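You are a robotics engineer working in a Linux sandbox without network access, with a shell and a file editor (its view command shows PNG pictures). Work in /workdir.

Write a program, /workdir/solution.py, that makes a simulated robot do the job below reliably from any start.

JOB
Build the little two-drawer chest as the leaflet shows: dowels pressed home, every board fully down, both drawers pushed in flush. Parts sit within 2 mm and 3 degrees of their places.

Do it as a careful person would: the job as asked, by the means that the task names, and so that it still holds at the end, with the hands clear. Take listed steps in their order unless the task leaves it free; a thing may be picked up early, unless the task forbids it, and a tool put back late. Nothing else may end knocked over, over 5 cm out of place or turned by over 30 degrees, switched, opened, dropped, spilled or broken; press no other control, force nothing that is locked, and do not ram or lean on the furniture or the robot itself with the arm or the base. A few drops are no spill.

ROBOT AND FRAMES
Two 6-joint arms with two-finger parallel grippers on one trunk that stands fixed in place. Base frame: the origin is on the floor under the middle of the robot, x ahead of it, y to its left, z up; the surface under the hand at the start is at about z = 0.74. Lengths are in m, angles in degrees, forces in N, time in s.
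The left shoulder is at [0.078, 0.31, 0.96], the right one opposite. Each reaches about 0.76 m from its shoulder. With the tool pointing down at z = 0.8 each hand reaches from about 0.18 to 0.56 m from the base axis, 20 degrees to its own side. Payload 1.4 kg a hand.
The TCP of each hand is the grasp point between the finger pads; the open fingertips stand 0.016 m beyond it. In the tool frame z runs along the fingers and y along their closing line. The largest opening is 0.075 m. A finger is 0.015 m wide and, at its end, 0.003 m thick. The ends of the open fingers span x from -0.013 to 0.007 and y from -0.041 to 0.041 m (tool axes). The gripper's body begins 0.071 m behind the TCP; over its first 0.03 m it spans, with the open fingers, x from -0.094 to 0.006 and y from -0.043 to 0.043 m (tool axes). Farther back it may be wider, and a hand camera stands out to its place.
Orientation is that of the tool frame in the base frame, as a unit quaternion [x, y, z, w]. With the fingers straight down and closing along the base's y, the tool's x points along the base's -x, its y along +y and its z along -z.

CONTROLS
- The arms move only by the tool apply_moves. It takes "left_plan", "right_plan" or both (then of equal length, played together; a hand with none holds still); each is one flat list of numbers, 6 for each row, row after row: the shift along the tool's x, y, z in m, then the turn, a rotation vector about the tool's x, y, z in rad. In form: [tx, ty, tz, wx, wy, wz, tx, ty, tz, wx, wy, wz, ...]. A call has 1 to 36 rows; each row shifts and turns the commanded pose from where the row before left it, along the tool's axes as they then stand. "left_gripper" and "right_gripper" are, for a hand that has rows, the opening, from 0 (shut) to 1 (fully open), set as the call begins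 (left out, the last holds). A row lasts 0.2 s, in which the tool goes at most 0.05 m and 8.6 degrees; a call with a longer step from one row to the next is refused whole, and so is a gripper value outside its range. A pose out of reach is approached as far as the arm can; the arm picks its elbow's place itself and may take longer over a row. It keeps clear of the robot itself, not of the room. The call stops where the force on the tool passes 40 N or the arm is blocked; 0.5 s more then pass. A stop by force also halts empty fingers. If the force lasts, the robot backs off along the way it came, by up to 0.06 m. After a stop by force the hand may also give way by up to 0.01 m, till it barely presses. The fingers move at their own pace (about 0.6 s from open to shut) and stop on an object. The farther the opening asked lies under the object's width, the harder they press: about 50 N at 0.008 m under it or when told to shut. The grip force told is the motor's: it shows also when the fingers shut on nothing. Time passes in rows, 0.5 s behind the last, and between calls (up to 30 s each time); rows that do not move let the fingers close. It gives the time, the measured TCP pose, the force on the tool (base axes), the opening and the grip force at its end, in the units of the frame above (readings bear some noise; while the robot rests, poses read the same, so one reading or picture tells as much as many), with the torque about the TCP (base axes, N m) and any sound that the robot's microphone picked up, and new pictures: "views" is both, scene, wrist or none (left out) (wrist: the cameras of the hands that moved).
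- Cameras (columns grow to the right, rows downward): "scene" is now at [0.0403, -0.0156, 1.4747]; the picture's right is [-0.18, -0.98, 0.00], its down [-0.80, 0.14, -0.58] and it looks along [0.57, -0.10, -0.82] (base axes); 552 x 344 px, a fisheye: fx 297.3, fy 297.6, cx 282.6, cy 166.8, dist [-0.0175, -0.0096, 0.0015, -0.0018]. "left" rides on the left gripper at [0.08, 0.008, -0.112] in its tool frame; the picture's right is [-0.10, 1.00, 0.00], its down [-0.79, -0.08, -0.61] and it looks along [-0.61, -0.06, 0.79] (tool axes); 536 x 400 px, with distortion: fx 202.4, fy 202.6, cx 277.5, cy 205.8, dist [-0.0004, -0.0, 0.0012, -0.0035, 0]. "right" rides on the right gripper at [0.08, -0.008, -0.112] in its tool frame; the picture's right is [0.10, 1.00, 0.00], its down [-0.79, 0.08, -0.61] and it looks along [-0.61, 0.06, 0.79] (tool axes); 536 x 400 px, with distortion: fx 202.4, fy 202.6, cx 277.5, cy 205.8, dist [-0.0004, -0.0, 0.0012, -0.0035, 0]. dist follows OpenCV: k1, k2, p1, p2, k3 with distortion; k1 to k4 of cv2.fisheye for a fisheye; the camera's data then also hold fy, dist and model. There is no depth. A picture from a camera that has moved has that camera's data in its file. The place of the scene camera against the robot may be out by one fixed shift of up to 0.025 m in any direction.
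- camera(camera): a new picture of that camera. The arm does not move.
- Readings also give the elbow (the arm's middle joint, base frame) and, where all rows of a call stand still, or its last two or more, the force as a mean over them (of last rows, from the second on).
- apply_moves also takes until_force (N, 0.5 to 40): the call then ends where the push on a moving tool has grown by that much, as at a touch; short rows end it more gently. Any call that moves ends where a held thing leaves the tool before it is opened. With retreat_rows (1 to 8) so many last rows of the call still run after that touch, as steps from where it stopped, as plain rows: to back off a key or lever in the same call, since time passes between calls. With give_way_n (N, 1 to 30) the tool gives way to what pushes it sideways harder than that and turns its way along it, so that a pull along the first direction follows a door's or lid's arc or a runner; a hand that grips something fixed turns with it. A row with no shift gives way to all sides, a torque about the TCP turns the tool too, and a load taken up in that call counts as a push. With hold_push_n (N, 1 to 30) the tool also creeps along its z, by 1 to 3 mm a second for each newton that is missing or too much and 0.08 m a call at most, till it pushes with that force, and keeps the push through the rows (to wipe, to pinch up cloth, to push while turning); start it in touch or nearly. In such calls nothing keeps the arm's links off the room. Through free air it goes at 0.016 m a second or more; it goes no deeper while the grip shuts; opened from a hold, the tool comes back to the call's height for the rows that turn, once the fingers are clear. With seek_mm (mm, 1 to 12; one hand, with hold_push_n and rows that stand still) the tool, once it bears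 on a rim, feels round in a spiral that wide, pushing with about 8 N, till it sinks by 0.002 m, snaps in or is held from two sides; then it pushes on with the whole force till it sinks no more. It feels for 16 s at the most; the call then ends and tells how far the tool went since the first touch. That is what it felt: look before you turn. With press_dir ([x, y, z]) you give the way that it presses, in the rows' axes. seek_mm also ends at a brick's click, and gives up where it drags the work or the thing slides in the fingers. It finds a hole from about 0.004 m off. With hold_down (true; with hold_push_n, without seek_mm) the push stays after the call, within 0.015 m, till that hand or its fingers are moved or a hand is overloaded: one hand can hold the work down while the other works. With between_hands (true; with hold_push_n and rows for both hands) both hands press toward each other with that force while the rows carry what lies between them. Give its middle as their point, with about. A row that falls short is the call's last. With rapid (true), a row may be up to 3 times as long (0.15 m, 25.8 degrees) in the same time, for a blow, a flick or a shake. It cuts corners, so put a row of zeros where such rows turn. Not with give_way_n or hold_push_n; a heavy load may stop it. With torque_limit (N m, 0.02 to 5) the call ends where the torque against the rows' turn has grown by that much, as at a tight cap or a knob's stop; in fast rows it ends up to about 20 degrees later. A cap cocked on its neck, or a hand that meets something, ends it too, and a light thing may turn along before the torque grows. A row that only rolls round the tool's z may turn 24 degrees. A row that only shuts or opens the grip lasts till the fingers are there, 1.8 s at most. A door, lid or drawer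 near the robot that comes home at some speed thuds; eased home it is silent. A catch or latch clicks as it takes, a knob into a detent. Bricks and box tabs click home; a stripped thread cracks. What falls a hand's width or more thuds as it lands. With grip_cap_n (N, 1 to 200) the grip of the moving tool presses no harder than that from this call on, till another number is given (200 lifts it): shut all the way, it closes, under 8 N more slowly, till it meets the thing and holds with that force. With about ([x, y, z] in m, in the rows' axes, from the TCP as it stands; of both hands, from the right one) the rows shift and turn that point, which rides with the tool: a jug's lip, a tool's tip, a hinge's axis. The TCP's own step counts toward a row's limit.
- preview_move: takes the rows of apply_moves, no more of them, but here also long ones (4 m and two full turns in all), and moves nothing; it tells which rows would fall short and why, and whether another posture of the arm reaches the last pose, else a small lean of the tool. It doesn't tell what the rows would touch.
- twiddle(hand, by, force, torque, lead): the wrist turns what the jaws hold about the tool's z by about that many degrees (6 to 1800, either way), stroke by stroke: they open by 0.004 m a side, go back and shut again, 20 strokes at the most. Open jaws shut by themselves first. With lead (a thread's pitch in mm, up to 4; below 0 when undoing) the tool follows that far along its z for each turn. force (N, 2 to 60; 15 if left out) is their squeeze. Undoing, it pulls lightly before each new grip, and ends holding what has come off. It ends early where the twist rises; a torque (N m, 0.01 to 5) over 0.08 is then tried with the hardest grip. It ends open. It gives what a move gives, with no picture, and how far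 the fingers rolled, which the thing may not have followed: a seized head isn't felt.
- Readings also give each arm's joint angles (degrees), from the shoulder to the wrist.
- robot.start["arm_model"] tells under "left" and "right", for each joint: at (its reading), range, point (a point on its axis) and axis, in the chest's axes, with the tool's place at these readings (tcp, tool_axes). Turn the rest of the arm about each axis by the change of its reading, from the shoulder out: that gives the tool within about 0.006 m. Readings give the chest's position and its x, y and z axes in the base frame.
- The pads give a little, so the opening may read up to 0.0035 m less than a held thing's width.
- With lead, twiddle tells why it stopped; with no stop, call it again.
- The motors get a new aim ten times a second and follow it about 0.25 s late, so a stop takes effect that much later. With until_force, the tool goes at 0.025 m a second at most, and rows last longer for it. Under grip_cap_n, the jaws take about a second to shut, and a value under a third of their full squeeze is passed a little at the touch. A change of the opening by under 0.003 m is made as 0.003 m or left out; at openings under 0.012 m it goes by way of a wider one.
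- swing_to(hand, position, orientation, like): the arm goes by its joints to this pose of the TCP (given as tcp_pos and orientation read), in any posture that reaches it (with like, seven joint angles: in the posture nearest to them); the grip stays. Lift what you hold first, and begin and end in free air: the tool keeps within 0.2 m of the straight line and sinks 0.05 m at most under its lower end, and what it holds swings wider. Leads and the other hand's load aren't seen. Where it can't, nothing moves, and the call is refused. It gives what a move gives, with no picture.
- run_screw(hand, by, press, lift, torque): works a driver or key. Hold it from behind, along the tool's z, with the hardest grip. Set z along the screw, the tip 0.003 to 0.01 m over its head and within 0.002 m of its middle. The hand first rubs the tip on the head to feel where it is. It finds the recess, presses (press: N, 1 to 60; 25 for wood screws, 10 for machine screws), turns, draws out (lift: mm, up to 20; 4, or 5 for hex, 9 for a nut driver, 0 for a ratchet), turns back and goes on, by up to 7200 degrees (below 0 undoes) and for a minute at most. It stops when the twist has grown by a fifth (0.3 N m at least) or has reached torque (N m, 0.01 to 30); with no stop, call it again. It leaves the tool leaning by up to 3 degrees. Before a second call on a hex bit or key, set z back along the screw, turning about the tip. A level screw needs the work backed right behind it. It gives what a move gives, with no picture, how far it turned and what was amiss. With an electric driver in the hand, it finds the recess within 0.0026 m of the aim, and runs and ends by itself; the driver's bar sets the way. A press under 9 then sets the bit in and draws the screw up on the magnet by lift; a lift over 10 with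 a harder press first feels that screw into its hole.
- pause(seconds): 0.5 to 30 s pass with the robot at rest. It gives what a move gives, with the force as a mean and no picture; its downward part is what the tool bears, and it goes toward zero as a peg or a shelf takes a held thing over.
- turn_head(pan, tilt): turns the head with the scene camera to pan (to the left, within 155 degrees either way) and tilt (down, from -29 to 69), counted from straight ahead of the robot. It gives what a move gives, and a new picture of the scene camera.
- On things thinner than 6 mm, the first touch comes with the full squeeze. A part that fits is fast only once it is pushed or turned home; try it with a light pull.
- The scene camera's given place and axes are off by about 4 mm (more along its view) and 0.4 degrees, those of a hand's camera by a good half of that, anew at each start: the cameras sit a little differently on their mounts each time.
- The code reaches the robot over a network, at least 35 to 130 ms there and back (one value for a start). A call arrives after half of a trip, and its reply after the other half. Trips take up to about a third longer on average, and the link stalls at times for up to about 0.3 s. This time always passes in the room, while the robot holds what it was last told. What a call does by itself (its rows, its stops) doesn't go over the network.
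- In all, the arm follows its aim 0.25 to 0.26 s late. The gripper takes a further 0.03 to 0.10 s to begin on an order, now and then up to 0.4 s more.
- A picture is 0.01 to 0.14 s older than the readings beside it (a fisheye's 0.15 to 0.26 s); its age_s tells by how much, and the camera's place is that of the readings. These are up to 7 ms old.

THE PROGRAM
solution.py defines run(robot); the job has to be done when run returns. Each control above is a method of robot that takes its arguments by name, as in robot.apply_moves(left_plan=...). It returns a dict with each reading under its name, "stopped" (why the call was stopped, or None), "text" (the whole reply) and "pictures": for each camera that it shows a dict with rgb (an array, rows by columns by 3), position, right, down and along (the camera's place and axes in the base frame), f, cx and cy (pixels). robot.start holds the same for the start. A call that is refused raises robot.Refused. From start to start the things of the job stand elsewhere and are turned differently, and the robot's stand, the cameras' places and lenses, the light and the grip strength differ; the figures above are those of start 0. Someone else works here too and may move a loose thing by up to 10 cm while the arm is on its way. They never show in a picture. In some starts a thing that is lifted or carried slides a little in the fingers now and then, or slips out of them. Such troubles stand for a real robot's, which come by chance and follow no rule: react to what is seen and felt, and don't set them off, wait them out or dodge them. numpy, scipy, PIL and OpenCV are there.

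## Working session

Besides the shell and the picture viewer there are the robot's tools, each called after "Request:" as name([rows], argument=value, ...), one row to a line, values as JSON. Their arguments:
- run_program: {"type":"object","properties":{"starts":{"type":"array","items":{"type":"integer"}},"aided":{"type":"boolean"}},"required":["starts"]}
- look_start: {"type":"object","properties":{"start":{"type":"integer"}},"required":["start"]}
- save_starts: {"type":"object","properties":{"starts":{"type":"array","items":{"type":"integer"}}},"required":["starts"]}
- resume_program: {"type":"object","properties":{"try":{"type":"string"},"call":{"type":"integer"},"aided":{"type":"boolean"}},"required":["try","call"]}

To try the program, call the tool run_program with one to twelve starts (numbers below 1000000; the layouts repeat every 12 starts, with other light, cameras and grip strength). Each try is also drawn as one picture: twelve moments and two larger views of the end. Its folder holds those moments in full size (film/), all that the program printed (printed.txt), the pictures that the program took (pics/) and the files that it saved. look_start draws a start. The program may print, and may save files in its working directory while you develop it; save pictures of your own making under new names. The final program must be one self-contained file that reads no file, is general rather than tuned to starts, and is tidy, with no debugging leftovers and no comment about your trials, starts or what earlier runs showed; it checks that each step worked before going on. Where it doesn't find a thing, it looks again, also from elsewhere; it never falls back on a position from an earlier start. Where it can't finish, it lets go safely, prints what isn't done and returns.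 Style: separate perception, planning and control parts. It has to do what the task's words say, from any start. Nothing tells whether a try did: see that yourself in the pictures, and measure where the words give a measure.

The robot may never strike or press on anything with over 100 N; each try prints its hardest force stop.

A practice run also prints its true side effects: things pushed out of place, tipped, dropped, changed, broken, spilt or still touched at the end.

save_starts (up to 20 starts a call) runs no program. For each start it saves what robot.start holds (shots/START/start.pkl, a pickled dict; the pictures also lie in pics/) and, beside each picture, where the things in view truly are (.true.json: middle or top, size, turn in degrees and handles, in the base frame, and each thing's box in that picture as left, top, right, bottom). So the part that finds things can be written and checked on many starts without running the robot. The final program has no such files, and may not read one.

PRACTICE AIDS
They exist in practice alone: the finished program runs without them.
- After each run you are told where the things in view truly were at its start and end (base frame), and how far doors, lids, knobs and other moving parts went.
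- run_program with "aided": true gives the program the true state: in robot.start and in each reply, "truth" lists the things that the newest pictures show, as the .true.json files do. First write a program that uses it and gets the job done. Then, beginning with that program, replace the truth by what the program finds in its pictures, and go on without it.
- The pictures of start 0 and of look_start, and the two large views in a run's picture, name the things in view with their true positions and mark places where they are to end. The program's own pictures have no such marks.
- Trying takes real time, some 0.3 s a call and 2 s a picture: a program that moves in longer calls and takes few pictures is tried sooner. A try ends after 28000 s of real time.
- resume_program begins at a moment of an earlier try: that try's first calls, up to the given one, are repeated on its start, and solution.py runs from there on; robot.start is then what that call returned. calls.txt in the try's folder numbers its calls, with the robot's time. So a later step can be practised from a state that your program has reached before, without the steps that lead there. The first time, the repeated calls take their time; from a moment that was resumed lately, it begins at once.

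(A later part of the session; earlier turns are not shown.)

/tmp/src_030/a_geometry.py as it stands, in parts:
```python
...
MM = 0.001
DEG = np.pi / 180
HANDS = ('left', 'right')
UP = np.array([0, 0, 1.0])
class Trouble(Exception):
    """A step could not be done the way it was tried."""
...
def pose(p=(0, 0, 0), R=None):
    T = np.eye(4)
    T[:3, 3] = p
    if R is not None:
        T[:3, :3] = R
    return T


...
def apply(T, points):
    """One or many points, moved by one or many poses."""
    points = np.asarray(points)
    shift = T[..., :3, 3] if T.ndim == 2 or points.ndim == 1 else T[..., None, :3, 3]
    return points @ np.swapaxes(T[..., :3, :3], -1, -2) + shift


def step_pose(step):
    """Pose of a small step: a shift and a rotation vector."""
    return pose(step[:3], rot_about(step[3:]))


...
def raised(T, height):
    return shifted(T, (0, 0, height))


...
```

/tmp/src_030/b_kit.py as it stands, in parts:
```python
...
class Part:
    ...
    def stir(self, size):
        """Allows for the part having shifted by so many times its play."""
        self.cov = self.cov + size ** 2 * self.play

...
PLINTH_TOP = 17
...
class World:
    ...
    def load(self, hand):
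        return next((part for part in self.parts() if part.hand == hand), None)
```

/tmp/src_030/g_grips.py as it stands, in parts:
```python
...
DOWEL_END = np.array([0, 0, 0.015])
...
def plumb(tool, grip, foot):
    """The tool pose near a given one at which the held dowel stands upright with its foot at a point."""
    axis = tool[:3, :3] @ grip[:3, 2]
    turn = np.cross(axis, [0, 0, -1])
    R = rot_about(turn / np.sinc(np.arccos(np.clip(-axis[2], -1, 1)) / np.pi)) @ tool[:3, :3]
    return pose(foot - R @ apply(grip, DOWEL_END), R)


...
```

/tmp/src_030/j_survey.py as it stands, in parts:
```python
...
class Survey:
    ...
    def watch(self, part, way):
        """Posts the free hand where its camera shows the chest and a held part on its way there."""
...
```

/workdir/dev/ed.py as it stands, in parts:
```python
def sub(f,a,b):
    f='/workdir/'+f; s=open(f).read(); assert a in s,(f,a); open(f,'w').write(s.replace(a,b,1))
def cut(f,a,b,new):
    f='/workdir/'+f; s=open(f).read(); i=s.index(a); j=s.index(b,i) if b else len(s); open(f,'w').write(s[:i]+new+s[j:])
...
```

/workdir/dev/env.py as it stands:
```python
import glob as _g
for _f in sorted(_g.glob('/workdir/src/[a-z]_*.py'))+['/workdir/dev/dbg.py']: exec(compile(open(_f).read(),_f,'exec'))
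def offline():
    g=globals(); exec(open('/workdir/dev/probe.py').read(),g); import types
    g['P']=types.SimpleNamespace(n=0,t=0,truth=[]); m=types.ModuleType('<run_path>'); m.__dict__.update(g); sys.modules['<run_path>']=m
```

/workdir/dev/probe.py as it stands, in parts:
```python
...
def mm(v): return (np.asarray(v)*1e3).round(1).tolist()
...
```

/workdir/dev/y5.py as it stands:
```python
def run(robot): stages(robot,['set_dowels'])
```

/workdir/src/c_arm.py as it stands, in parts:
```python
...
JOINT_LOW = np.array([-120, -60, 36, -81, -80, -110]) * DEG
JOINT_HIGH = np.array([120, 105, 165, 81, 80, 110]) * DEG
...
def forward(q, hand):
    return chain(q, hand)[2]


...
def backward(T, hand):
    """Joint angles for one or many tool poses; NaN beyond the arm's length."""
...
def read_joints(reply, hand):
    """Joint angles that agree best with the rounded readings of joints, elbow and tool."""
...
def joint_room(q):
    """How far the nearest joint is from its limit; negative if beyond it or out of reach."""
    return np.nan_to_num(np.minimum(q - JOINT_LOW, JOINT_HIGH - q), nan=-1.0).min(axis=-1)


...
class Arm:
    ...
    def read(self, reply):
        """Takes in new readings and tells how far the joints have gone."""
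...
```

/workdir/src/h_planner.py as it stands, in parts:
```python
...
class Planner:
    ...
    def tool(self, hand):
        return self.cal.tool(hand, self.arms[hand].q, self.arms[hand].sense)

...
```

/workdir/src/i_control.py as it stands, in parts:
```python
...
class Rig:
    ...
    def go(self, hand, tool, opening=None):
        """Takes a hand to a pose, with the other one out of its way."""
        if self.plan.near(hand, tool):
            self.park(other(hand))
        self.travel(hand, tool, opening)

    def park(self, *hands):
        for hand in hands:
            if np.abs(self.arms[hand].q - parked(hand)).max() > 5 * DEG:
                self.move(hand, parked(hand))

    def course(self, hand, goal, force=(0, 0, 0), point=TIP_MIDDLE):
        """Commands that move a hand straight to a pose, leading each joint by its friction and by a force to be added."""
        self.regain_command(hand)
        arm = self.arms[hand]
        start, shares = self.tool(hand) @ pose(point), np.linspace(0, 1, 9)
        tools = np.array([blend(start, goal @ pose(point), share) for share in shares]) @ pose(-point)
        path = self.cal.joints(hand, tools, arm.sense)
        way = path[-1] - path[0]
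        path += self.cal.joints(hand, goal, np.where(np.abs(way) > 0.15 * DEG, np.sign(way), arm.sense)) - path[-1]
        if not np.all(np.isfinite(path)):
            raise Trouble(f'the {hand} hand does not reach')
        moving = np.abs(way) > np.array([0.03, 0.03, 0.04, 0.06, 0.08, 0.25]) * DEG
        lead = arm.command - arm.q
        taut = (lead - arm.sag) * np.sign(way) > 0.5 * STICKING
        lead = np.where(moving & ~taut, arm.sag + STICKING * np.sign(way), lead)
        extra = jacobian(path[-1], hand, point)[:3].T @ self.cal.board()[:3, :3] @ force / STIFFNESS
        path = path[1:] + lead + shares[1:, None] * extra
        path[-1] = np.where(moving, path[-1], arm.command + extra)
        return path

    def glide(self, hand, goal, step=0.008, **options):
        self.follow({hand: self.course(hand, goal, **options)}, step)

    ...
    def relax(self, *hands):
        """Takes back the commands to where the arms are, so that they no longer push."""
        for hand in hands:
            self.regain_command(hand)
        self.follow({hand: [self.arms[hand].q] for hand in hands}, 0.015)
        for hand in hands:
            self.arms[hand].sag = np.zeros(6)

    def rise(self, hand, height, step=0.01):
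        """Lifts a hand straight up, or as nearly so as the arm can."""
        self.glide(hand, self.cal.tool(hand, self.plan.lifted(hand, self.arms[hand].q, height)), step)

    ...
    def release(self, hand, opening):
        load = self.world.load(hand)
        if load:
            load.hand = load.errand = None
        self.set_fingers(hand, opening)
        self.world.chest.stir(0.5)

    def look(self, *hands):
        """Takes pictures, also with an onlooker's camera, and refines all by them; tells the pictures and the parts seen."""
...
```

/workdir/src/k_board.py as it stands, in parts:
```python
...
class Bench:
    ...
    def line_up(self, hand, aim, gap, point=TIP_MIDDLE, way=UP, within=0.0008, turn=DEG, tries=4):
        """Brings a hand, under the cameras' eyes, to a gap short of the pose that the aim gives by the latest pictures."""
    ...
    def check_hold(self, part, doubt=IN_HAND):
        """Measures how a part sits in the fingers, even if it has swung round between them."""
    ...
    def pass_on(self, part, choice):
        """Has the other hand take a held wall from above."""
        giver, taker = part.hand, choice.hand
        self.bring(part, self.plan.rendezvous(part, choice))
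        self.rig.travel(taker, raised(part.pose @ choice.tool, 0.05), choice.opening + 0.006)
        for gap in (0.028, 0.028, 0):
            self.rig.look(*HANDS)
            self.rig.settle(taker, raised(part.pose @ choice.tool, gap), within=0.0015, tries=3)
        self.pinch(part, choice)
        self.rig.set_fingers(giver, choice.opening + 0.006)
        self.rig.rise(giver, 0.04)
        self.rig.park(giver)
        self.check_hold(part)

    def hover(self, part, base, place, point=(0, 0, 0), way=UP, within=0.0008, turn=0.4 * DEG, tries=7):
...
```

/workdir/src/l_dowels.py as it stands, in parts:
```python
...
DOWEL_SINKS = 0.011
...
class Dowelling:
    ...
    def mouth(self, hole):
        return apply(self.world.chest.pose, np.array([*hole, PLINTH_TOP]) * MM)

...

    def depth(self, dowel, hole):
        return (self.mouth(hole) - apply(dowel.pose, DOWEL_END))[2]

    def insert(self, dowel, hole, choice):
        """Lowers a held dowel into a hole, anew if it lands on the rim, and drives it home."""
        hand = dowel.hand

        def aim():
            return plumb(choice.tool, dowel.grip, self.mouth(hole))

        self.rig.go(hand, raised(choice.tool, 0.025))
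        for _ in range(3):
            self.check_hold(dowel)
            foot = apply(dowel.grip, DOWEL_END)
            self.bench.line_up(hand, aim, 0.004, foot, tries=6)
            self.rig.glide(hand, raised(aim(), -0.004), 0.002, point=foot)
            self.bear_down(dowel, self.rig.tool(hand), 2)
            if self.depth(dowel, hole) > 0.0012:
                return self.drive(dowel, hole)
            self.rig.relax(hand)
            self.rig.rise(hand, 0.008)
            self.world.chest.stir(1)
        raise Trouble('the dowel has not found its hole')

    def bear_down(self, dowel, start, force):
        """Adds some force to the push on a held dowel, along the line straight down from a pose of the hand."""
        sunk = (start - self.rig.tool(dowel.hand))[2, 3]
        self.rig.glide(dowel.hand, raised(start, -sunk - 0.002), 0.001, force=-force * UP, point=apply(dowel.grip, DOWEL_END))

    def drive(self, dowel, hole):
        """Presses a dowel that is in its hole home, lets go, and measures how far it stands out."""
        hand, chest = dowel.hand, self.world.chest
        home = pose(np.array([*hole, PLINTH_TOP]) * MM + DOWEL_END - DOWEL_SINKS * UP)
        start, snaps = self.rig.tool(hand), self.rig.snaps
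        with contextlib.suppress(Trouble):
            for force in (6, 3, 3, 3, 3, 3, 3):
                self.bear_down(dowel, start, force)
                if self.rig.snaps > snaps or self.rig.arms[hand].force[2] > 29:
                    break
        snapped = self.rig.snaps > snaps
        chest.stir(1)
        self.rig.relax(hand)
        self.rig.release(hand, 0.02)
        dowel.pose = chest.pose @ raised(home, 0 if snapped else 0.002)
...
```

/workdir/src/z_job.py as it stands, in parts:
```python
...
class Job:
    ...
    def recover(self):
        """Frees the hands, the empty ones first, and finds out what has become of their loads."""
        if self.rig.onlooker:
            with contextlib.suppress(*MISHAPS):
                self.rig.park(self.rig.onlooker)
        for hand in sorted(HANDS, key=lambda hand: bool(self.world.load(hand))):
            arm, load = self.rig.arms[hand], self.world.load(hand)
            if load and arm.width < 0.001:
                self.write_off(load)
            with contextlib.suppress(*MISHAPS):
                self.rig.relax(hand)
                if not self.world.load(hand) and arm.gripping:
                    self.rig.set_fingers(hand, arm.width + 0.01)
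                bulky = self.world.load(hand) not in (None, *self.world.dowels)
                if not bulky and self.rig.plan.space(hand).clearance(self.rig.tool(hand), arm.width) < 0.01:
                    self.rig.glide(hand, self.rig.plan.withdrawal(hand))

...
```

```bash
cd /workdir; cat > /tmp/t.py <<'E'
exec(open('/workdir/dev/env.py').read()); offline()
L=pickle.load(open('runs/032_start108/log.pkl','rb'))
q=read_joints(L[451][2],'right'); T=forward(q,'right'); print((q/DEG).round(1),mm(T[:3,3]))
for i in range(452,458):
    for row in np.reshape(L[i][1]['right_plan'],(-1,6)):
        T=T@step_pose(row)
        if i==452: print('  ',(backward(T,'right')/DEG).round(1),mm(T[:3,3]))
    r=L[i][2]; print(i,'cmd',(backward(T,'right')/DEG).round(1),mm(T[:3,3]),'read',(read_joints(r,'right')/DEG).round(1),mm(r['right_tcp_pos']),r['right_wrist_force'])
print([(t['name'],t['centre']) for t in L[452][2]['truth']])
E
python3 /tmp/t.py; sed -n 20,97p src/e_calibration.py
```

```text
[35.2 61.7 46.2 44.7  0.4 -4.5] [532.7, 28.4, 833.4]
   [35.3 62.3 45.5 45.5  0.4 -4.5] [531.2, 28.0, 831.0]
   [35.4 63.7 43.5 47.4  0.5 -4.6] [528.8, 27.2, 825.9]
   [35.5 66.6 38.8 50.6  0.8 -4.7] [529.3, 27.1, 820.2]
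   [35.5 70.2 32.8 54.4  1.  -4.8] [529.8, 27.1, 814.5]
   [35.5 73.3 27.2 57.7  1.1 -4.8] [530.3, 27.2, 810.7]
   [35.5 75.4 23.4 59.9  1.2 -4.9] [530.4, 27.2, 808.8]
   [35.5 75.4 23.4 59.9  1.2 -4.9] [530.4, 27.2, 808.8]
452 cmd [35.5 75.4 23.4 59.9  1.2 -4.9] [530.4, 27.2, 808.8] read [35.4 75.3 19.9 54.2  1.1 -5.2] [560.7, 47.0, 835.4] [-0.5, -0.3, 18.5]
453 cmd [35.4 73.5 30.  63.2  1.4 -3.9] [502.2, 6.0, 792.1] read [35.3 73.3 30.2 58.9  1.6 -4.8] [518.1, 14.4, 794.6] [4.7, 4.1, 4.7]
454 cmd [35.3 74.5 24.7 62.5  0.4 -3.9] [519.1, 19.8, 808.5] read [35.2 75.4 23.6 62.3  1.2 -4.7] [523.7, 18.0, 805.8] [-4.4, -2.9, -2.5]
455 cmd [35.2 72.8 27.1 57.9  0.5 -3.9] [531.7, 26.8, 816.0] read [35.1 74.9 24.6 59.1  1.3 -4.7] [533.4, 23.3, 808.3] [6.1, 3.3, -3.8]
456 cmd [35.3 71.7 28.3 56.6  0.4 -3.9] [533.7, 29.9, 821.3] read [35.1 74.  25.4 58.1  1.3 -4.7] [535.5, 25.3, 812.6] [6.9, 3.9, -4.4]
457 cmd [35.3 71.5 28.7 56.2  0.3 -3.9] [534.2, 30.5, 822.2] read [35.2 74.2 24.5 58.1  1.3 -4.7] [537.7, 28.0, 815.9] [4.7, 3.3, -2.5]
[('chest plinth', [0.508, 0.014, 0.757]), ('chest side', [0.422, 0.292, 0.791]), ('chest partition', [0.416, 0.198, 0.791]), ('chest side', [0.422, 0.245, 0.791]), ('hardboard back', [0.422, 0.335, 0.786]), ('chest top', [0.323, 0.013, 0.794]), ('trinket drawer', [0.293, -0.299, 0.785]), ('trinket drawer', [0.512, -0.266, 0.785]), ('fluted dowel', [0.539, 0.014, 0.77]), ('fluted dowel', [0.467, -0.114, 0.77]), ('fluted dowel', [0.466, 0.141, 0.77]), ('fluted dowel', [0.467, 0.014, 0.772]), ('fluted dowel', [0.539, -0.114, 0.77]), ('blue work board', [0.423, 0.013, 0.757]), ('chest leaflet', [0.865, -0.006, 0.873]), ('purple t-shirt', [0.579, 0.558, 0.773])]
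        self.fingers = {hand: inverse(seats[hand]) for hand in HANDS}
        self.state = np.zeros(self.BOARD + 2 * self.ARM)
        self.cov = np.diag(np.square(np.r_[np.zeros(self.BOARD), self.PRIOR, self.PRIOR]))

    def span(self, hand):
        first = self.BOARD + self.ARM * HANDS.index(hand)
        return slice(first, first + self.ARM)

    def board(self, state=None):
        """The board's pose in the base frame."""
        state = self.state if state is None else state
        return pose(state[:3], rot_z(state[3]))

    def set_board(self, T, shift, turn):
        self.state[:self.BOARD] = *T[:3, 3], heading(T)
        self.doubt_board(shift, turn, lift=shift / 2)

    def doubt_board(self, shift, turn, lift=0.0):
        self.cov[:self.BOARD, :self.BOARD] += np.diag(np.square([shift, shift, lift, turn]))

    def terms(self, hand, state):
        """Board frame from the arm's own frame, and the camera's seat on the tool."""
        a = state[self.span(hand)]
        base = pose(SHOULDER[hand] + a[:3] + a[32:], rot_about([a[3], a[4], 0])) @ pose(-SHOULDER[hand])
        return inverse(self.board(state)) @ base, self.seat[hand] @ step_pose(a[20:26])

    def offsets(self, hand, q, sense, state):
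        a = state[self.span(hand)]
        upper, fore, tool = np.sin([q[..., 1], q[..., 1] + q[..., 2] - FOREARM_BEND, q[..., 1:4].sum(axis=-1)])
        sag = np.stack([0 * upper, a[11] * (upper + fore), a[12] * fore, a[13] * tool, 0 * upper, 0 * upper], axis=-1)
        return a[5:11] + sag + (self.PLAY + a[14:20]) * sense + a[26:32]

    def camera(self, hand, q, sense, state=None):
        state = self.state if state is None else state
        frame, seat = self.terms(hand, state)
        true = q + self.offsets(hand, q, sense, state)
        return frame @ (forward(true, hand) if true.ndim == 1 else np.array([forward(t, hand) for t in true])) @ seat

    def tool(self, hand, q, sense=0.0):
        """True pose of the fingers in the board frame, at one or many sets of readings."""
        return self.camera(hand, q, sense) @ self.fingers[hand]

    def joints(self, hand, tools, sense=0.0):
        """The readings at which the fingers are at one or many poses of the board frame."""
        frame, seat = self.terms(hand, self.state)
        true = backward(inverse(frame) @ tools @ inverse(seat @ self.fingers[hand]), hand)
        return true - self.offsets(hand, true - self.state[self.span(hand)][5:11], sense, self.state)

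    def travelled(self, hand, angle):
        """The unexplained rest of the error fades and is renewed as the joints travel."""
        rest = np.arange(len(self.state))[self.span(hand)][26:]
        keep = np.exp(-0.04 - angle / (25 * DEG))
        self.state[rest] *= keep
        self.cov[rest] *= keep
        self.cov[:, rest] *= keep
        self.cov[rest, rest] += (1 - keep ** 2) * self.REST ** 2

    def expect(self, hand, q, sense):
        """The camera's pose, its covariance, and how it depends on the state."""
        T = self.camera(hand, q, sense)
        H = np.zeros((6, len(self.state)))
        back = inverse(T)
        for i in np.r_[:self.BOARD, self.span(hand)]:
            state = self.state.copy()
            state[i] += 1e-6
            D = back @ self.camera(hand, q, sense, state)
            H[:, i] = np.array([D[0, 3], D[1, 3], D[2, 3], D[2, 1], D[0, 2], D[1, 0]]) / 1e-6
        return T, H @ self.cov @ H.T + self.NOISE, H

    def learn(self, hand, q, sense, picture):
        """Takes in a camera pose that was fitted with the expected one as its prior."""
        T, S, H = self.expect(hand, q, sense)
        gain = self.cov @ H.T @ np.linalg.inv(S)
        self.state += gain @ step_between(T, picture.pose)
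        self.state += gain @ step_between(self.camera(hand, q, sense), picture.pose) * (np.trace(S[3:, 3:]) > DEG ** 2)
        values, vectors = np.linalg.eigh(S - picture.cov)
        self.cov -= gain @ (vectors * np.maximum(values, 0)) @ vectors.T @ gain.T
        self.cov = (self.cov + self.cov.T) / 2
```

```bash
cd /workdir; sed -n 128,391p src/d_vision.py
```

```text
def box_pieces(picture, part):
    """Short pieces (from, to) of the box edges of a part that face the camera."""
    eye = apply(inverse(part.pose), picture.pose[:3, 3])
    lines = []
    for lo, hi, _ in part.boxes:
        ends = (lo, hi)
        facing = (eye < lo, eye > hi)
        for axis, a, b in BOX_EDGES:
            i, j = (axis + 1) % 3, (axis + 2) % 3
            if facing[a][i] or facing[b][j]:
                line = np.array([lo, hi])
                line[:, i], line[:, j] = ends[a][i], ends[b][j]
                lines.append(line)
    if not lines:
        return np.zeros((0, 2, 3))
    lines = apply(part.pose, np.array(lines))
    share = np.linspace(0, 1, 41)
    pixels, depth = picture.project(lines[:, :1] + share[:, None] * (lines[:, 1:] - lines[:, :1]))
    seen = picture.inside(pixels, -10) & (depth > 0.02)
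    lengths = np.linalg.norm(np.diff(pixels, axis=1), axis=2) * (seen[:, 1:] & seen[:, :-1])
    pieces = [np.zeros((0, 2, 3))]
    for line, run in zip(lines, np.c_[np.zeros(len(lines)), np.cumsum(lengths, axis=1)]):
        if run[-1] > 7:
            cuts = np.interp(np.linspace(1.5, run[-1] - 1.5, int(run[-1] / 16) + 2), run, share)
            points = line[0] + cuts[:, None] * (line[1] - line[0])
            pieces.append(np.stack([points[:-1], points[1:]], axis=1))
    return np.concatenate(pieces)


def round_pieces(picture, points):
    """Short pieces of the outline of a convex round piece, with its inside on their left."""
    pixels, depth = picture.project(points)
    if depth.min() < 0.02 or not picture.inside(pixels).any():
        return np.zeros((0, 2, 3))
    hull = cv2.convexHull(pixels.astype(np.float32), clockwise=True, returnPoints=False)[:, 0]
    hull = np.r_[hull, hull[0]]
    run = np.r_[0, np.cumsum(np.linalg.norm(np.diff(pixels[hull], axis=0), axis=1))]
    if run[-1] < 11:
        return np.zeros((0, 2, 3))
    middles = np.linspace(0, run[-1], max(6, int(run[-1] / 4)), endpoint=False)
    at = (middles[:, None] + [-0.8, 0.8]) % run[-1]
    return np.stack([np.interp(at, run, points[hull, axis]) for axis in range(3)], axis=-1)


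class Outline:
    """The pieces of outline that a picture should show of some parts."""

    def __init__(self, picture, parts, solids):
        pieces, owner, colour = [np.zeros((0, 2, 3))], [], []
        for index, part in enumerate(parts):
            if part.edges:
                groups = [(round_pieces(picture, apply(part.pose, points)), c) for points, c in part.rounds]
                for found, c in groups + [(box_pieces(picture, part), -1)]:
                    pieces.append(found)
                    owner += [index] * len(found)
                    colour += [c] * len(found)
        pieces, owner, colour = np.concatenate(pieces), np.array(owner, int), np.array(colour, int)
        pixels, depth = picture.project(pieces)
        along = unit(pixels[:, 1] - pixels[:, 0] + 1e-9)
        normal = np.c_[-along[:, 1], along[:, 0]]
        across = pixels[:, :, None] + np.array([-2.6, -0.8, 0.8, 2.6])[:, None] * normal[:, None, None]
        hit, box, face = solids.cast(picture.pose[:3, 3], picture.rays(across))
        label, seen = box * 3 + face, solids.colour[box]
        is_round = colour >= 0
        hidden = hit < (depth * 0.96 - 0.002)[:, :, None]
        grazing = picture.focal[0] * 0.06
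        near = np.abs(hit - depth[:, :, None]) < depth[:, :, None] / grazing
        index_of = {id(part): index for index, part in enumerate(parts)}
        own = np.array([index_of.get(id(part), -1) for part in solids.parts] + [-1])[box] == owner[:, None, None]
        step = (label[:, :, 1] != label[:, :, 2]) & np.any((own & near)[:, :, 1:3], axis=2)
        flush = (face[:, :, 1] == face[:, :, 2]) & (seen[:, :, 1] == seen[:, :, 2]) & np.all(near[:, :, 1:3], axis=2)
        step &= ~(flush & np.all(own[:, :, 1:3], axis=2))
        contrast = seen[:, :, 1] != seen[:, :, 2]
        alone = (label[:, :, 0] == label[:, :, 1]) & (label[:, :, 2] == label[:, :, 3])
        plain = (seen[:, :, 0] == seen[:, :, 1]) & (seen[:, :, 2] == seen[:, :, 3])
        good_box = np.all(step & (alone | (contrast & plain)), axis=1) & np.all(seen[:, 0] == seen[:, 1], axis=1)
        covered = hit < (depth - 0.0006 - depth / picture.focal[0])[:, :, None]
        sunk = np.any(covered[:, :, 1], axis=1) & (colour != BLACK)
        good_round = ~sunk & ~np.any(hidden[:, :, :2] | (hidden & ~own)[:, :, 2:], axis=(1, 2))
        keep = np.where(is_round, good_round, good_box) & np.all(picture.inside(pixels, 4), axis=1)
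        sides = np.c_[np.where(is_round, colour, seen[:, 0, 1]), seen[:, 0, 2]]

        self.picture, self.owner, self.sides = picture, owner[keep], sides[keep]
        self.pixels, self.normal, self.points = pixels[keep], normal[keep], pieces[keep].mean(axis=1)
        self.noise = np.where(is_round, 0.5, np.where(np.all(alone & contrast, axis=1), 0.3, 0.55))[keep]
        moved = picture.project(self.points[:, None] + np.vstack([np.zeros(3), 1e-4 * np.eye(3)]))[0]
        self.slope = np.einsum('nij,nj->ni', moved[:, 1:] - moved[:, :1], self.normal) / 1e-4
        self.trust = np.zeros(len(self.owner))

    def search(self, reach):
        """The four likeliest edges across each piece: their offsets in pixels and their weights."""
        if len(self.owner) == 0:
            return np.zeros((0, 4)), np.zeros((0, 4))
        steps = np.arange(-reach - 2, reach + 2.1, 0.5)
        share = np.linspace(0, 1, 7)[:, None]
        line = self.pixels[:, :1] + share * (self.pixels[:, 1:] - self.pixels[:, :1])
        profile = self.picture.sample(line[:, :, None] + steps[:, None] * self.normal[:, None, None]).mean(axis=1)
        change = profile[:, 3:] + profile[:, 2:-1] - profile[:, 1:-2] - profile[:, :-3]
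        strength = np.sqrt(np.square(change).mean(axis=2)) / 2
        before, middle, after = strength[:, :-2], strength[:, 1:-1], strength[:, 2:]
        fine = 0.25 * (after - before) / np.maximum(2 * middle - before - after, 1e-3)
        offsets = (steps[2:-3] + 0.25) + np.clip(fine, -0.25, 0.25)
        logs = np.log(profile + 12)
        jump = logs[:, :-5] - logs[:, 5:]
        light, tint = jump.mean(axis=2), jump[..., 0] - jump[..., 2]
        expected = TINT[self.sides[:, 0]] - TINT[self.sides[:, 1]]
        misfit = np.square((light - expected[:, :1]) / 0.6) + np.square((tint - 0.8 * expected[:, 1:]) / 0.28)
        match = np.where(np.isnan(misfit), 0.4, 0.04 + np.exp(-0.5 * np.nan_to_num(misfit)))
        weights = np.where((middle >= before) & (middle > after), match * middle ** 2 / (middle ** 2 + 36), 0)
        best = np.argsort(-weights * (1 - 0.3 * np.abs(offsets) / reach), axis=1)[:, :4]
        return np.take_along_axis(offsets, best, 1), np.take_along_axis(weights, best, 1)

    def jacobian(self, T):
        """Pixels that each piece moves for a step of a frame T that carries it."""
        return np.c_[self.slope @ T[:3, :3], np.cross(self.points - T[:3, 3], self.slope) @ T[:3, :3]]


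def agreement(offsets, weights, moved, width):
    """Weight of each found edge when the pieces have moved so far."""
    return weights * np.exp(-0.5 * np.square((offsets - moved[..., None]) / width))


def solve_offsets(J, offsets, weights, noise, mean, cov, widths, starts):
    """The robust step that lays the pieces on their edges, and its information matrix."""
    prior = np.linalg.inv(cov)
    trials = [np.zeros(len(mean))]
    if starts:
        draws = np.random.default_rng(0).standard_normal((starts, len(mean))) @ np.linalg.cholesky(cov).T + mean
        scores = agreement(offsets, weights, draws @ J.T, widths[0]).max(axis=2).sum(axis=1)
        trials += list(draws[np.argsort(-scores)[:5]])
    best = None
    rows = np.arange(len(J))
    for step in trials:
        for width in widths:
            for _ in range(2):
                support = agreement(offsets, weights, J @ step, width)
                choice = support.argmax(axis=1)
                trust = support[rows, choice] / (support.sum(axis=1) + 0.12)
                scale = trust / (noise ** 2 + max(width - 0.7, 0) ** 2)
                information = J.T @ (J * scale[:, None])
                step = np.linalg.solve(information + prior, J.T @ (scale * offsets[rows, choice]) + prior @ mean)
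        score = 3 * trust.sum() - 0.5 * (step - mean) @ prior @ (step - mean)
        if best is None or score > best[0]:
            best = score, step, information, trust
    return best[1:]


def fit(pictures, parts, free=(), blockers=()):
    """Adjusts the pictures' cameras and the free parts to the edges; all need a covariance.

    A held part rides on the camera of its hand, another on its base.  Returns for each part
    the number of pieces of outline that were looked for and the number found.
    """
    blocks = list(pictures) + list(free)
    cameras = {picture.hand: picture for picture in pictures}
    carrier = {id(part): cameras.get(part.hand) if part.hand else part.base for part in list(parts) + list(blockers)}
    size = 6 * len(blocks)
    cov = np.zeros((size, size))
    for i, block in enumerate(blocks):
        cov[6 * i:6 * i + 6, 6 * i:6 * i + 6] = block.cov
    total = np.zeros(size)
    reach = None
    for round_number in range(4):
        solids = Solids(list(parts) + list(blockers), bulk=False)
        outlines = [Outline(picture, parts, solids) for picture in pictures]
        J = np.zeros((sum(len(o.owner) for o in outlines), size))
        first = 0
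        for outline in outlines:
            rows = slice(first, first + len(outline.owner))
            first = rows.stop
            for i, block in enumerate(blocks):
                rides = np.array([part is block or carrier[id(part)] is block for part in parts], float)
                sign = rides[outline.owner] - (block is outline.picture)
                J[rows, 6 * i:6 * i + 6] = sign[:, None] * outline.jacobian(block.pose)
        owner = np.concatenate([o.owner for o in outlines])
        if len(J) == 0:
            trust, information = np.zeros(0), 0
            break
        if reach is None:
            doubts = np.sqrt(np.sum(J @ cov * J, axis=1))
            doubt = max(np.percentile(doubts[owner == i], 80) for i in np.unique(owner))
            reach = int(np.clip(2.5 * doubt + 2, 4, 36))
        offsets, weights = map(np.concatenate, zip(*(outline.search(reach) for outline in outlines)))
        noise = np.concatenate([outline.noise for outline in outlines])
        widths = np.geomspace(np.clip(reach / 4, 1.2, 4), 0.7, 3 if reach <= 4 else 5)
        starts = 0 if reach <= 5 else min(25 * reach, 600)
        step, information, trust = solve_offsets(J, offsets, weights, noise, -total, cov, widths, starts)
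        total += step
        for i, block in enumerate(blocks):
            before, block.pose = block.pose, block.pose @ step_pose(step[6 * i:6 * i + 6])
            for part in list(parts) + list(blockers):
                if carrier[id(part)] is block:
                    part.pose = block.pose @ inverse(before) @ part.pose
        moved = np.abs(J @ step).max()
        if moved < 0.7 and reach <= 6:
            break
        reach = 4 if moved < 8 else 6
    after = np.linalg.inv(information + np.linalg.inv(cov))
    for i, block in enumerate(blocks):
        block.cov = after[6 * i:6 * i + 6, 6 * i:6 * i + 6]
    first = 0
    for outline in outlines:
        outline.trust = trust[first:first + len(outline.owner)]
        outline.picture.outline = outline
        first += len(outline.owner)
    return {part: (int(np.sum(owner == i)), int(np.sum(trust[owner == i] > 0.4))) for i, part in enumerate(parts)}


def refine(pictures, parts, free, blockers):
    """Fits, but keeps only what the edges bear out.  Returns the parts that were found."""
    before = {part: (part.pose, part.cov) for part in free}
    for part in free:
        part.stir(0.1)
    counts = fit(pictures, parts, free, blockers)
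    seen = [part for part, (looked, found) in counts.items() if found >= max(6, 0.5 * looked)]
    for picture in pictures:
        found = (picture.outline.trust > 0.4) & np.array([part in seen for part in parts])[picture.outline.owner]
        picture.sound, picture.counts = found.sum() >= max(6, 0.36 * len(found)), counts
    for part in free:
        if part not in seen:
            part.pose, part.cov = before[part]
    return seen


def seek(pictures, part, others):
    """A clearly better pose, somewhat further afield, for a part whose outline was hardly found; or None."""
    looked, found = pictures[0].counts[part]
    if part.boxes and looked >= 14 and found < 0.68 * looked:
        for size in (3,) if part.base else (3, 9):
            twin = part.at(part.pose)
            twin.stir(size)
            wanted, got = fit(list(map(copy.copy, pictures)), [twin], [twin], list(map(copy.copy, others)))[twin]
            if got > max(0.58 * wanted, 1.15 * found + 4):
                return twin.pose
    return None


def observe(pictures, parts, blockers):
    """Refines the cameras and all parts but the first; does so anew if one of them has strayed."""
    before = [(thing, thing.pose, thing.cov) for thing in pictures + parts + blockers]
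    seen = refine(pictures, parts, parts[1:], blockers)
    places = {part: seek(pictures, part, [rest for rest in parts if rest is not part] + blockers) for part in parts[1:]}
    strays = {part: place for part, place in places.items() if place is not None}
    if strays:
        for thing, place, cov in before:
            thing.pose, thing.cov = strays.get(thing, place), cov
        for part in strays:
            part.stir(1)
        seen = refine(pictures, parts, parts[1:], blockers)
    for part, (looked, found) in pictures[0].counts.items():
        missing = looked >= 25 and found < 0.3 * looked and all(picture.sound for picture in pictures)
        part.lost = bool(part.boxes) and part not in seen and (part.lost or missing)
    return seen


def foresee(picture, part, base, blockers):
    """How uncertain the corners of a part would be against a base, going by one picture that is yet to be taken."""
    outline = Outline(picture, [part, base], Solids([part, base, *blockers], bulk=False))
    noise = np.hypot(outline.noise, 0.3 * MM * np.linalg.norm(outline.slope, axis=1))
    J = outline.jacobian(part.pose) / (noise * np.where(outline.sides[:, 0] == outline.sides[:, 1], 2, 1))[:, None]
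    prior = np.linalg.inv(part.play + spread(1.5, 1.5, 1.5, 0.5, 0.5, 0.5) * (1 if part.hand else 0.2))
    cov = sum(np.linalg.inv(J[outline.owner == i].T @ J[outline.owner == i] + prior) for i in (0, 1))
    levers = np.array([np.c_[np.eye(3), np.cross(np.eye(3), corner).T] for corner in part.shell(1.0)])
    return np.sqrt(np.einsum('nij,jk,nik->n', levers, cov, levers).mean())
```

```bash
cd /workdir; cat src/b_kit.py
```

```text
# ======================================================================================
# The kit: shapes of the parts, in millimetres, each in its own frame
# ======================================================================================

OTHER, WHITE, BLUE, WOOD, PINK, BLACK, BROWN, GREY = range(8)
RESTING = spread(1.5, 1.5, 0.1, 0.05, 0.05, 0.8)


class Part:
    """A rigid thing, and where it is.

    Its outline comes from boxes and from round pieces (pins, holes); the bulk lists further
    boxes that only take up room.  The play is the covariance of the ways in which it can shift.
    A held part has a hand, and a grip: its pose in that tool's frame; if it is only to be set
    down elsewhere, that place is its errand.  A part that has been put on the chest has that
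    for its base, until it is found to be home.
    """

    def __init__(self, name, boxes=(), rounds=(), bulk=(), at=None, edges=True):
        self.name = name
        self.boxes, self.bulk = ([(np.array(b[0:6:2]) * MM, np.array(b[1:6:2]) * MM, b[6]) for b in group]
                                 for group in (boxes, bulk))
        self.rounds = [(points * MM, colour) for points, colour in rounds]
        self.edges = edges
        self.pose = self.taken_from = np.eye(4) if at is None else at
        self.cov, self.play = spread(0.4, 0.4, 0.2, 0.1, 0.1, 0.2), RESTING
        self.hand = self.grip = self.errand = self.base = None
        self.home = self.lost = False

    def doubt(self, play, frame=None):
        """Sets how uncertain the pose is, along and about the axes of a frame (or of the board, at the part)."""
        local = inverse(self.pose) @ (pose(self.pose[:3, 3]) if frame is None else frame)
        turn = np.kron(np.eye(2), local[:3, :3])
        turn[:3, 3:] = np.cross(local[:3, 3], local[:3, :3].T).T
        self.cov = self.play = turn @ play @ turn.T

    def stir(self, size):
        """Allows for the part having shifted by so many times its play."""
        self.cov = self.cov + size ** 2 * self.play

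    def rest(self, level):
        """Takes the part to stand upright on a level."""
        self.pose = pose([*self.pose[:2, 3], level], rot_z(heading(self.pose)))
        self.doubt(RESTING)

    def at(self, place):
        """A copy at another pose."""
        twin = copy.copy(self)
        twin.pose = place
        return twin

    def shell(self, spacing=0.015):
        """Points all over the part, in its own frame."""
        return np.vstack([surface(lo, hi, spacing) for lo, hi, _ in self.boxes + self.bulk])


def turned(profile, x=0.0, y=0.0):
    """Points on an upright round piece; the profile lists (height, radius)."""
    a = np.arange(16) * np.pi / 8
    return np.vstack([np.c_[x + r * np.cos(a), y + r * np.sin(a), np.full(16, z)] for z, r in profile])


PEGS = (-42, 30)
PLINTH_TOP = 17
HOLES = [(x, y) for y in (-127.5, 0, 127.5) for x in PEGS]
HOLDER_Y = -178
HOLDER_HOLES = [(x, HOLDER_Y) for x in (-100, -60, -20, 20, 60, 100)]
UPRIGHTS = {'partition': (54.2, 185, 0), 'right side': (67.5, 232, -127.5), 'left side': (67.5, 279, 127.5)}
BACK_Y = 322
RACKS = [(y, 40, 8) for _, y, _ in UPRIGHTS.values()] + [(BACK_Y, 75, 2)]
TABLE = -9
RAILS = (-150, -50)


def make_board():
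    """The work board with all that is fixed to it: a dowel holder, rails and clips."""
    rails = [(*RAILS, y - 6, y + 6, 0, 25, BLACK) for y in (-70, 70)]
    clips = [(a * x - 8, a * x + 8, y + b * (half + 3) - 3, y + b * (half + 3) + 3, 0, 16, BLACK)
             for y, x, half in RACKS for a in (-1, 1) for b in (-1, 1)]
    boxes = [(-180, 180, -350.3, 350.3, -8, -0.7, BLUE), (-120, 120, -193.3, -163, 0.5, 11.3, BLACK)]
    return Part('work board', boxes, bulk=rails + clips)


class Chest(Part):
    """The plinth with all that has come home on it; its frame is under the plinth's middle."""

    def __init__(self):
        holes = [(turned([(PLINTH_TOP, 4.2)], x, y), BLACK) for x, y in HOLES]
        super().__init__('chest', [(-67.4, 67.4, -134.8, 134.8, 2.5, 16.8, WHITE)], holes, at=pose((0.085, 0, 0)))

    def join(self, part, place):
        """Makes a part a piece of the chest, at a place in its frame."""
        boxes, bulk = ([(*np.sort(apply(place, [lo, hi]), axis=0), colour) for lo, hi, colour in group]
                       for group in (part.boxes, part.bulk))
        bare = [(points, colour) for points, colour in self.rounds
                if not any(np.all((lo < points.mean(axis=0)) & (points.mean(axis=0) < hi)) for lo, hi, _ in boxes + bulk)]
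        self.rounds = bare + [(apply(place, points), colour) for points, colour in part.rounds]
        self.boxes, self.bulk, part.home = self.boxes + boxes, self.bulk + bulk, True

    def pegs(self):
        """The dowels, pins and knobs alone."""
        twin = self.at(self.pose)
        twin.boxes = []
        return twin


def make_upright(name):
    rear, y, _ = UPRIGHTS[name]
    pins = [(turned([(75, 4), (82.5, 4), (84.7, 2.5)], x), WOOD) for x in PEGS]
    return Part(name, [(-67.5, rear, -7.4, 7.4, 0.5, 74.7, WHITE)], pins,
                [(x - 4, x + 4, -4, 4, 75, 85, WOOD) for x in PEGS], pose((0, y * MM, 0)))


def make_back():
    return Part('back', [(-124.5, 124.5, -1.4, 1.4, -0.3, 73.2, BROWN)], at=pose((0, BACK_Y * MM, 0)))


def make_top():
    return Part('top', [(-67.4, 67.4, -134.8, 134.8, 0.3, 14.8, WHITE), (55.6, 67.4, -134.8, 134.8, 14.8, 40, WHITE)],
                at=pose((-0.1, 0, 0.025)))


def make_drawer(at):
    """A drawer; its frame is at the middle of the front's lower edge, with x toward the back."""
    boxes = [(0, 7.8, -55.1, 55.1, 0.5, 72.8, PINK), (7.8, 116.5, -55.1, -50.2, 0, 62.8, WOOD), (7.8, 116.5, 50.2, 55.1, 0, 62.8, WOOD),
             (113.7, 118.7, -52.5, 52.5, 0, 62.8, WOOD), (7.8, 113.7, -50.2, 50.2, 0, 4.2, WOOD)]
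    knob = turned([(-20, 5), (-16, 8.5), (-12, 4.5)])[:, ::-1] + [0, 0, 39]
    return Part('drawer', boxes, [(knob, WOOD)], [(-20, 0, -8.5, 8.5, 30.5, 47.5, WOOD)], at)


def make_dowel(at):
    """A dowel; its frame is in its middle, with z along it."""
    shape = turned([(-15, 2.6), (-13.3, 4), (13.3, 4), (15, 2.6)])
    return Part('dowel', rounds=[(shape, WOOD)], bulk=[(-3.8, 3.8, -3.8, 3.8, -15, 15, WOOD)], at=at)


def make_room(distance):
    """The table, and the space taken by the leaflets, by things beside the board and by the robot."""
    trunk = 160 - distance / MM
    return Part('room', [(-215, 600, -900, 900, -60, TABLE, GREY)], edges=False, bulk=[
        (265, 600, -900, 900, TABLE, 260, OTHER), (-215, 270, 395, 900, TABLE, 70, OTHER),
        (-215, 270, -900, -395, TABLE, 70, OTHER), (trunk - 200, trunk, -900, 900, -300, 700, OTHER)])


class World:
    """What is known of the things on the table."""

    def __init__(self):
        self.room, self.board, self.chest = None, make_board(), Chest()
        self.uprights = [make_upright(name) for name in UPRIGHTS]
        self.back, self.top = make_back(), make_top()
        self.drawers, self.dowels = [], []

    def parts(self):
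        """The work board, and all that can move on it."""
        parts = [self.board, self.chest, *self.uprights, self.back, self.top, *self.drawers, *self.dowels]
        return [part for part in parts if not part.home]

    def besides(self, part):
        return [rest for rest in self.parts() if rest is not part]

    def loose_dowels(self):
        return [dowel for dowel in self.dowels if not dowel.hand]

    def lost(self):
        return [part for part in self.parts() if part.lost and not part.hand]

    def load(self, hand):
        return next((part for part in self.parts() if part.hand == hand), None)
```

```bash
cd /workdir; cat > /tmp/t.py <<'E'
exec(open('/workdir/dev/env.py').read()); offline()
import glob,collections
for f in sorted(glob.glob('runs/0[23][0289]_start*/log.pkl')):
    L=pickle.load(open(f,'rb')); out=[]; worst=np.zeros(6)
    for i,(n,k,r) in enumerate(L):
        for h in HANDS:
            if h+'_joint angles' in r and h+'_plan' in k:
                q=read_joints(r,h); over=np.maximum(JOINT_LOW-q,q-JOINT_HIGH)/DEG; worst=np.maximum(worst,over)
                if over[2]>4: out.append((i,h[0],round(q[2]/DEG)))
    if out or worst.max()>4: print(f[5:17],worst.round().tolist(),out[:12])
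E
python3 /tmp/t.py
```

```text
029_start84/ [0.0, 0.0, 9.0, 0.0, 0.0, 0.0] [(556, 'r', 27), (557, 'r', 27)]
029_start85/ [0.0, 0.0, 12.0, 0.0, 0.0, 0.0] [(457, 'l', 31), (458, 'l', 32), (461, 'l', 26), (462, 'l', 26), (463, 'l', 24), (464, 'l', 24), (465, 'l', 30), (466, 'l', 28), (467, 'l', 27), (468, 'l', 26), (469, 'l', 25), (470, 'l', 31)]
029_start86/ [0.0, 0.0, 7.0, 0.0, 0.0, 0.0] [(219, 'r', 32), (220, 'r', 32), (441, 'r', 29), (442, 'r', 29), (536, 'l', 32), (538, 'l', 32), (539, 'l', 32)]
029_start87/ [0.0, 0.0, 19.0, 0.0, 0.0, 0.0] [(451, 'r', 30), (470, 'l', 31), (471, 'l', 31), (488, 'r', 31), (489, 'r', 31), (505, 'r', 30), (506, 'r', 30), (603, 'r', 17), (604, 'r', 17), (671, 'r', 28)]
029_start88/ [0.0, 0.0, 21.0, 0.0, 0.0, 0.0] [(364, 'r', 29), (365, 'r', 29), (447, 'r', 20), (448, 'r', 20), (455, 'r', 29), (456, 'r', 29), (457, 'r', 18), (461, 'r', 15)]
029_start89/ [0.0, 0.0, 20.0, 0.0, 0.0, 0.0] [(326, 'l', 31), (356, 'r', 19), (359, 'r', 25), (360, 'r', 25), (434, 'r', 16), (435, 'r', 16), (436, 'r', 19), (440, 'r', 21), (465, 'r', 30), (466, 'r', 30), (467, 'r', 26), (632, 'r', 30)]
029_start92/ [0.0, 0.0, 12.0, 7.0, 0.0, 0.0] [(330, 'l', 24), (332, 'l', 24)]
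029_start93/ [0.0, 0.0, 21.0, 0.0, 0.0, 0.0] [(526, 'l', 30), (527, 'l', 30), (528, 'l', 31), (529, 'l', 30), (530, 'l', 30), (531, 'l', 31), (532, 'l', 31), (533, 'l', 31), (534, 'l', 27), (535, 'l', 27), (536, 'l', 24), (537, 'l', 29)]
029_start94/ [0.0, 0.0, 8.0, 0.0, 0.0, 0.0] [(512, 'l', 30), (513, 'l', 30), (515, 'l', 29), (519, 'l', 30), (524, 'l', 29), (526, 'l', 29), (528, 'l', 29), (530, 'l', 28), (532, 'l', 29)]
029_start95/ [0.0, 0.0, 11.0, 0.0, 0.0, 0.0] [(285, 'l', 31), (286, 'l', 32), (287, 'l', 29), (292, 'l', 30), (293, 'l', 30), (295, 'l', 31), (297, 'l', 30), (298, 'l', 30), (299, 'l', 28), (300, 'l', 25), (301, 'l', 29), (302, 'l', 31)]
032_start108 [0.0, 0.0, 16.0, 0.0, 0.0, 0.0] [(452, 'r', 20), (453, 'r', 30), (454, 'r', 24), (455, 'r', 25), (456, 'r', 25), (457, 'r', 25), (458, 'r', 25), (459, 'r', 28), (460, 'r', 27), (461, 'r', 25), (462, 'r', 28), (463, 'r', 23)]
032_start110 [0.0, 0.0, 14.0, 0.0, 0.0, 0.0] [(453, 'l', 24), (454, 'l', 22), (455, 'l', 24), (456, 'l', 27), (457, 'l', 22), (458, 'l', 26), (459, 'l', 26), (462, 'l', 26)]
```

```bash
cd /workdir; cat > /tmp/e.py <<'E'
exec(open('/workdir/dev/ed.py').read()); Z='src/z_job.py'
cut(L,"    def depth(self","        self.rig.relax(hand)\n        self.rig.release(hand, 0.02)",'''    def insert(self, dowel, hole, choice):
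        """Lowers a held dowel into a hole, anew if it lands on the rim, and drives it home."""
        hand = dowel.hand

        def aim():
            return plumb(choice.tool, dowel.grip, self.mouth(hole))

        self.rig.go(hand, raised(choice.tool, 0.025))
        self.survey.watch(dowel, [choice.tool @ dowel.grip])
        for _ in range(3):
            self.check_hold(dowel)
            foot = apply(dowel.grip, DOWEL_END)
            self.bench.line_up(hand, aim, 0.004, foot, tries=6)
            self.rig.glide(hand, raised(aim(), -0.0065), 0.002, point=foot)
            self.rig.look(hand)
            off = apply(dowel.pose, DOWEL_END) - self.mouth(hole)
            if off[2] < -0.0025 and np.linalg.norm(off[:2]) < 0.0035:
                return self.drive(dowel, hole)
            self.rig.relax(hand)
            self.rig.rise(hand, 0.008)
            self.world.chest.stir(1)
        raise Trouble('the dowel has not found its hole')

    def bear_down(self, dowel, start, force):
        """Adds some force to the push on a held dowel, along the line straight down from a pose of the hand."""
        sunk = (start - self.rig.tool(dowel.hand))[2, 3]
        self.rig.glide(dowel.hand, raised(start, -sunk - 0.002), 0.001, force=-force * UP, point=apply(dowel.grip, DOWEL_END))

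    def drive(self, dowel, hole):
        """Presses a dowel that is in its hole until it snaps, and then home; lets go, and measures how far it stands out."""
        hand, chest = dowel.hand, self.world.chest
        home = pose(np.array([*hole, PLINTH_TOP]) * MM + DOWEL_END - DOWEL_SINKS * UP)
        start, snaps, snapped = self.rig.tool(hand), self.rig.snaps, False
        with contextlib.suppress(Trouble):
            for force in (6, 3, 3, 3, 3, 3, 3, 3):
                if not snapped and self.rig.arms[hand].force[2] < 28:
                    snapped = self.rig.snaps > snaps
                    self.bear_down(dowel, start, force + 2 * snapped)
        snapped = self.rig.snaps > snaps
        chest.stir(1)
''')
sub(L,"""        self.rig.park(giver)
        self.check_hold(dowel)
""","""        self.rig.park(giver)
""")
sub(I,"        if not np.all(np.isfinite(path)):\n","        if joint_room(path).min() < min(joint_room(arm.q), 0) - 6 * DEG:\n")
E
python3 /tmp/e.py; dev/mk.sh dev/y5.py; time python3 dev/mock.py 0; grep "vantage\|TROUBLE" /tmp/mock0/log.txt
```

```text
layout 0: set_dowels 754 1274; calls 754 t 1273.999999999998 cpu 35
[117 198s] vantage l dowel 1.8 [-11.2, -10.6, 135.0]
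[234 405s] vantage l dowel 2.0 [-117.6, -36.4, 114.8]
[367 618s] vantage l dowel 2.0 [22.3, 242.7, 128.9]
[492 832s] vantage l dowel 1.6 [-58.1, 30.2, 133.6]
[622 1055s] vantage r dowel 1.9 [-25.8, -87.0, 120.7]
[721 1223s] vantage r dowel 1.8 [-90.6, 60.6, 150.4]
real	0m35.743s
user	0m35.662s
sys	0m0.210s
```

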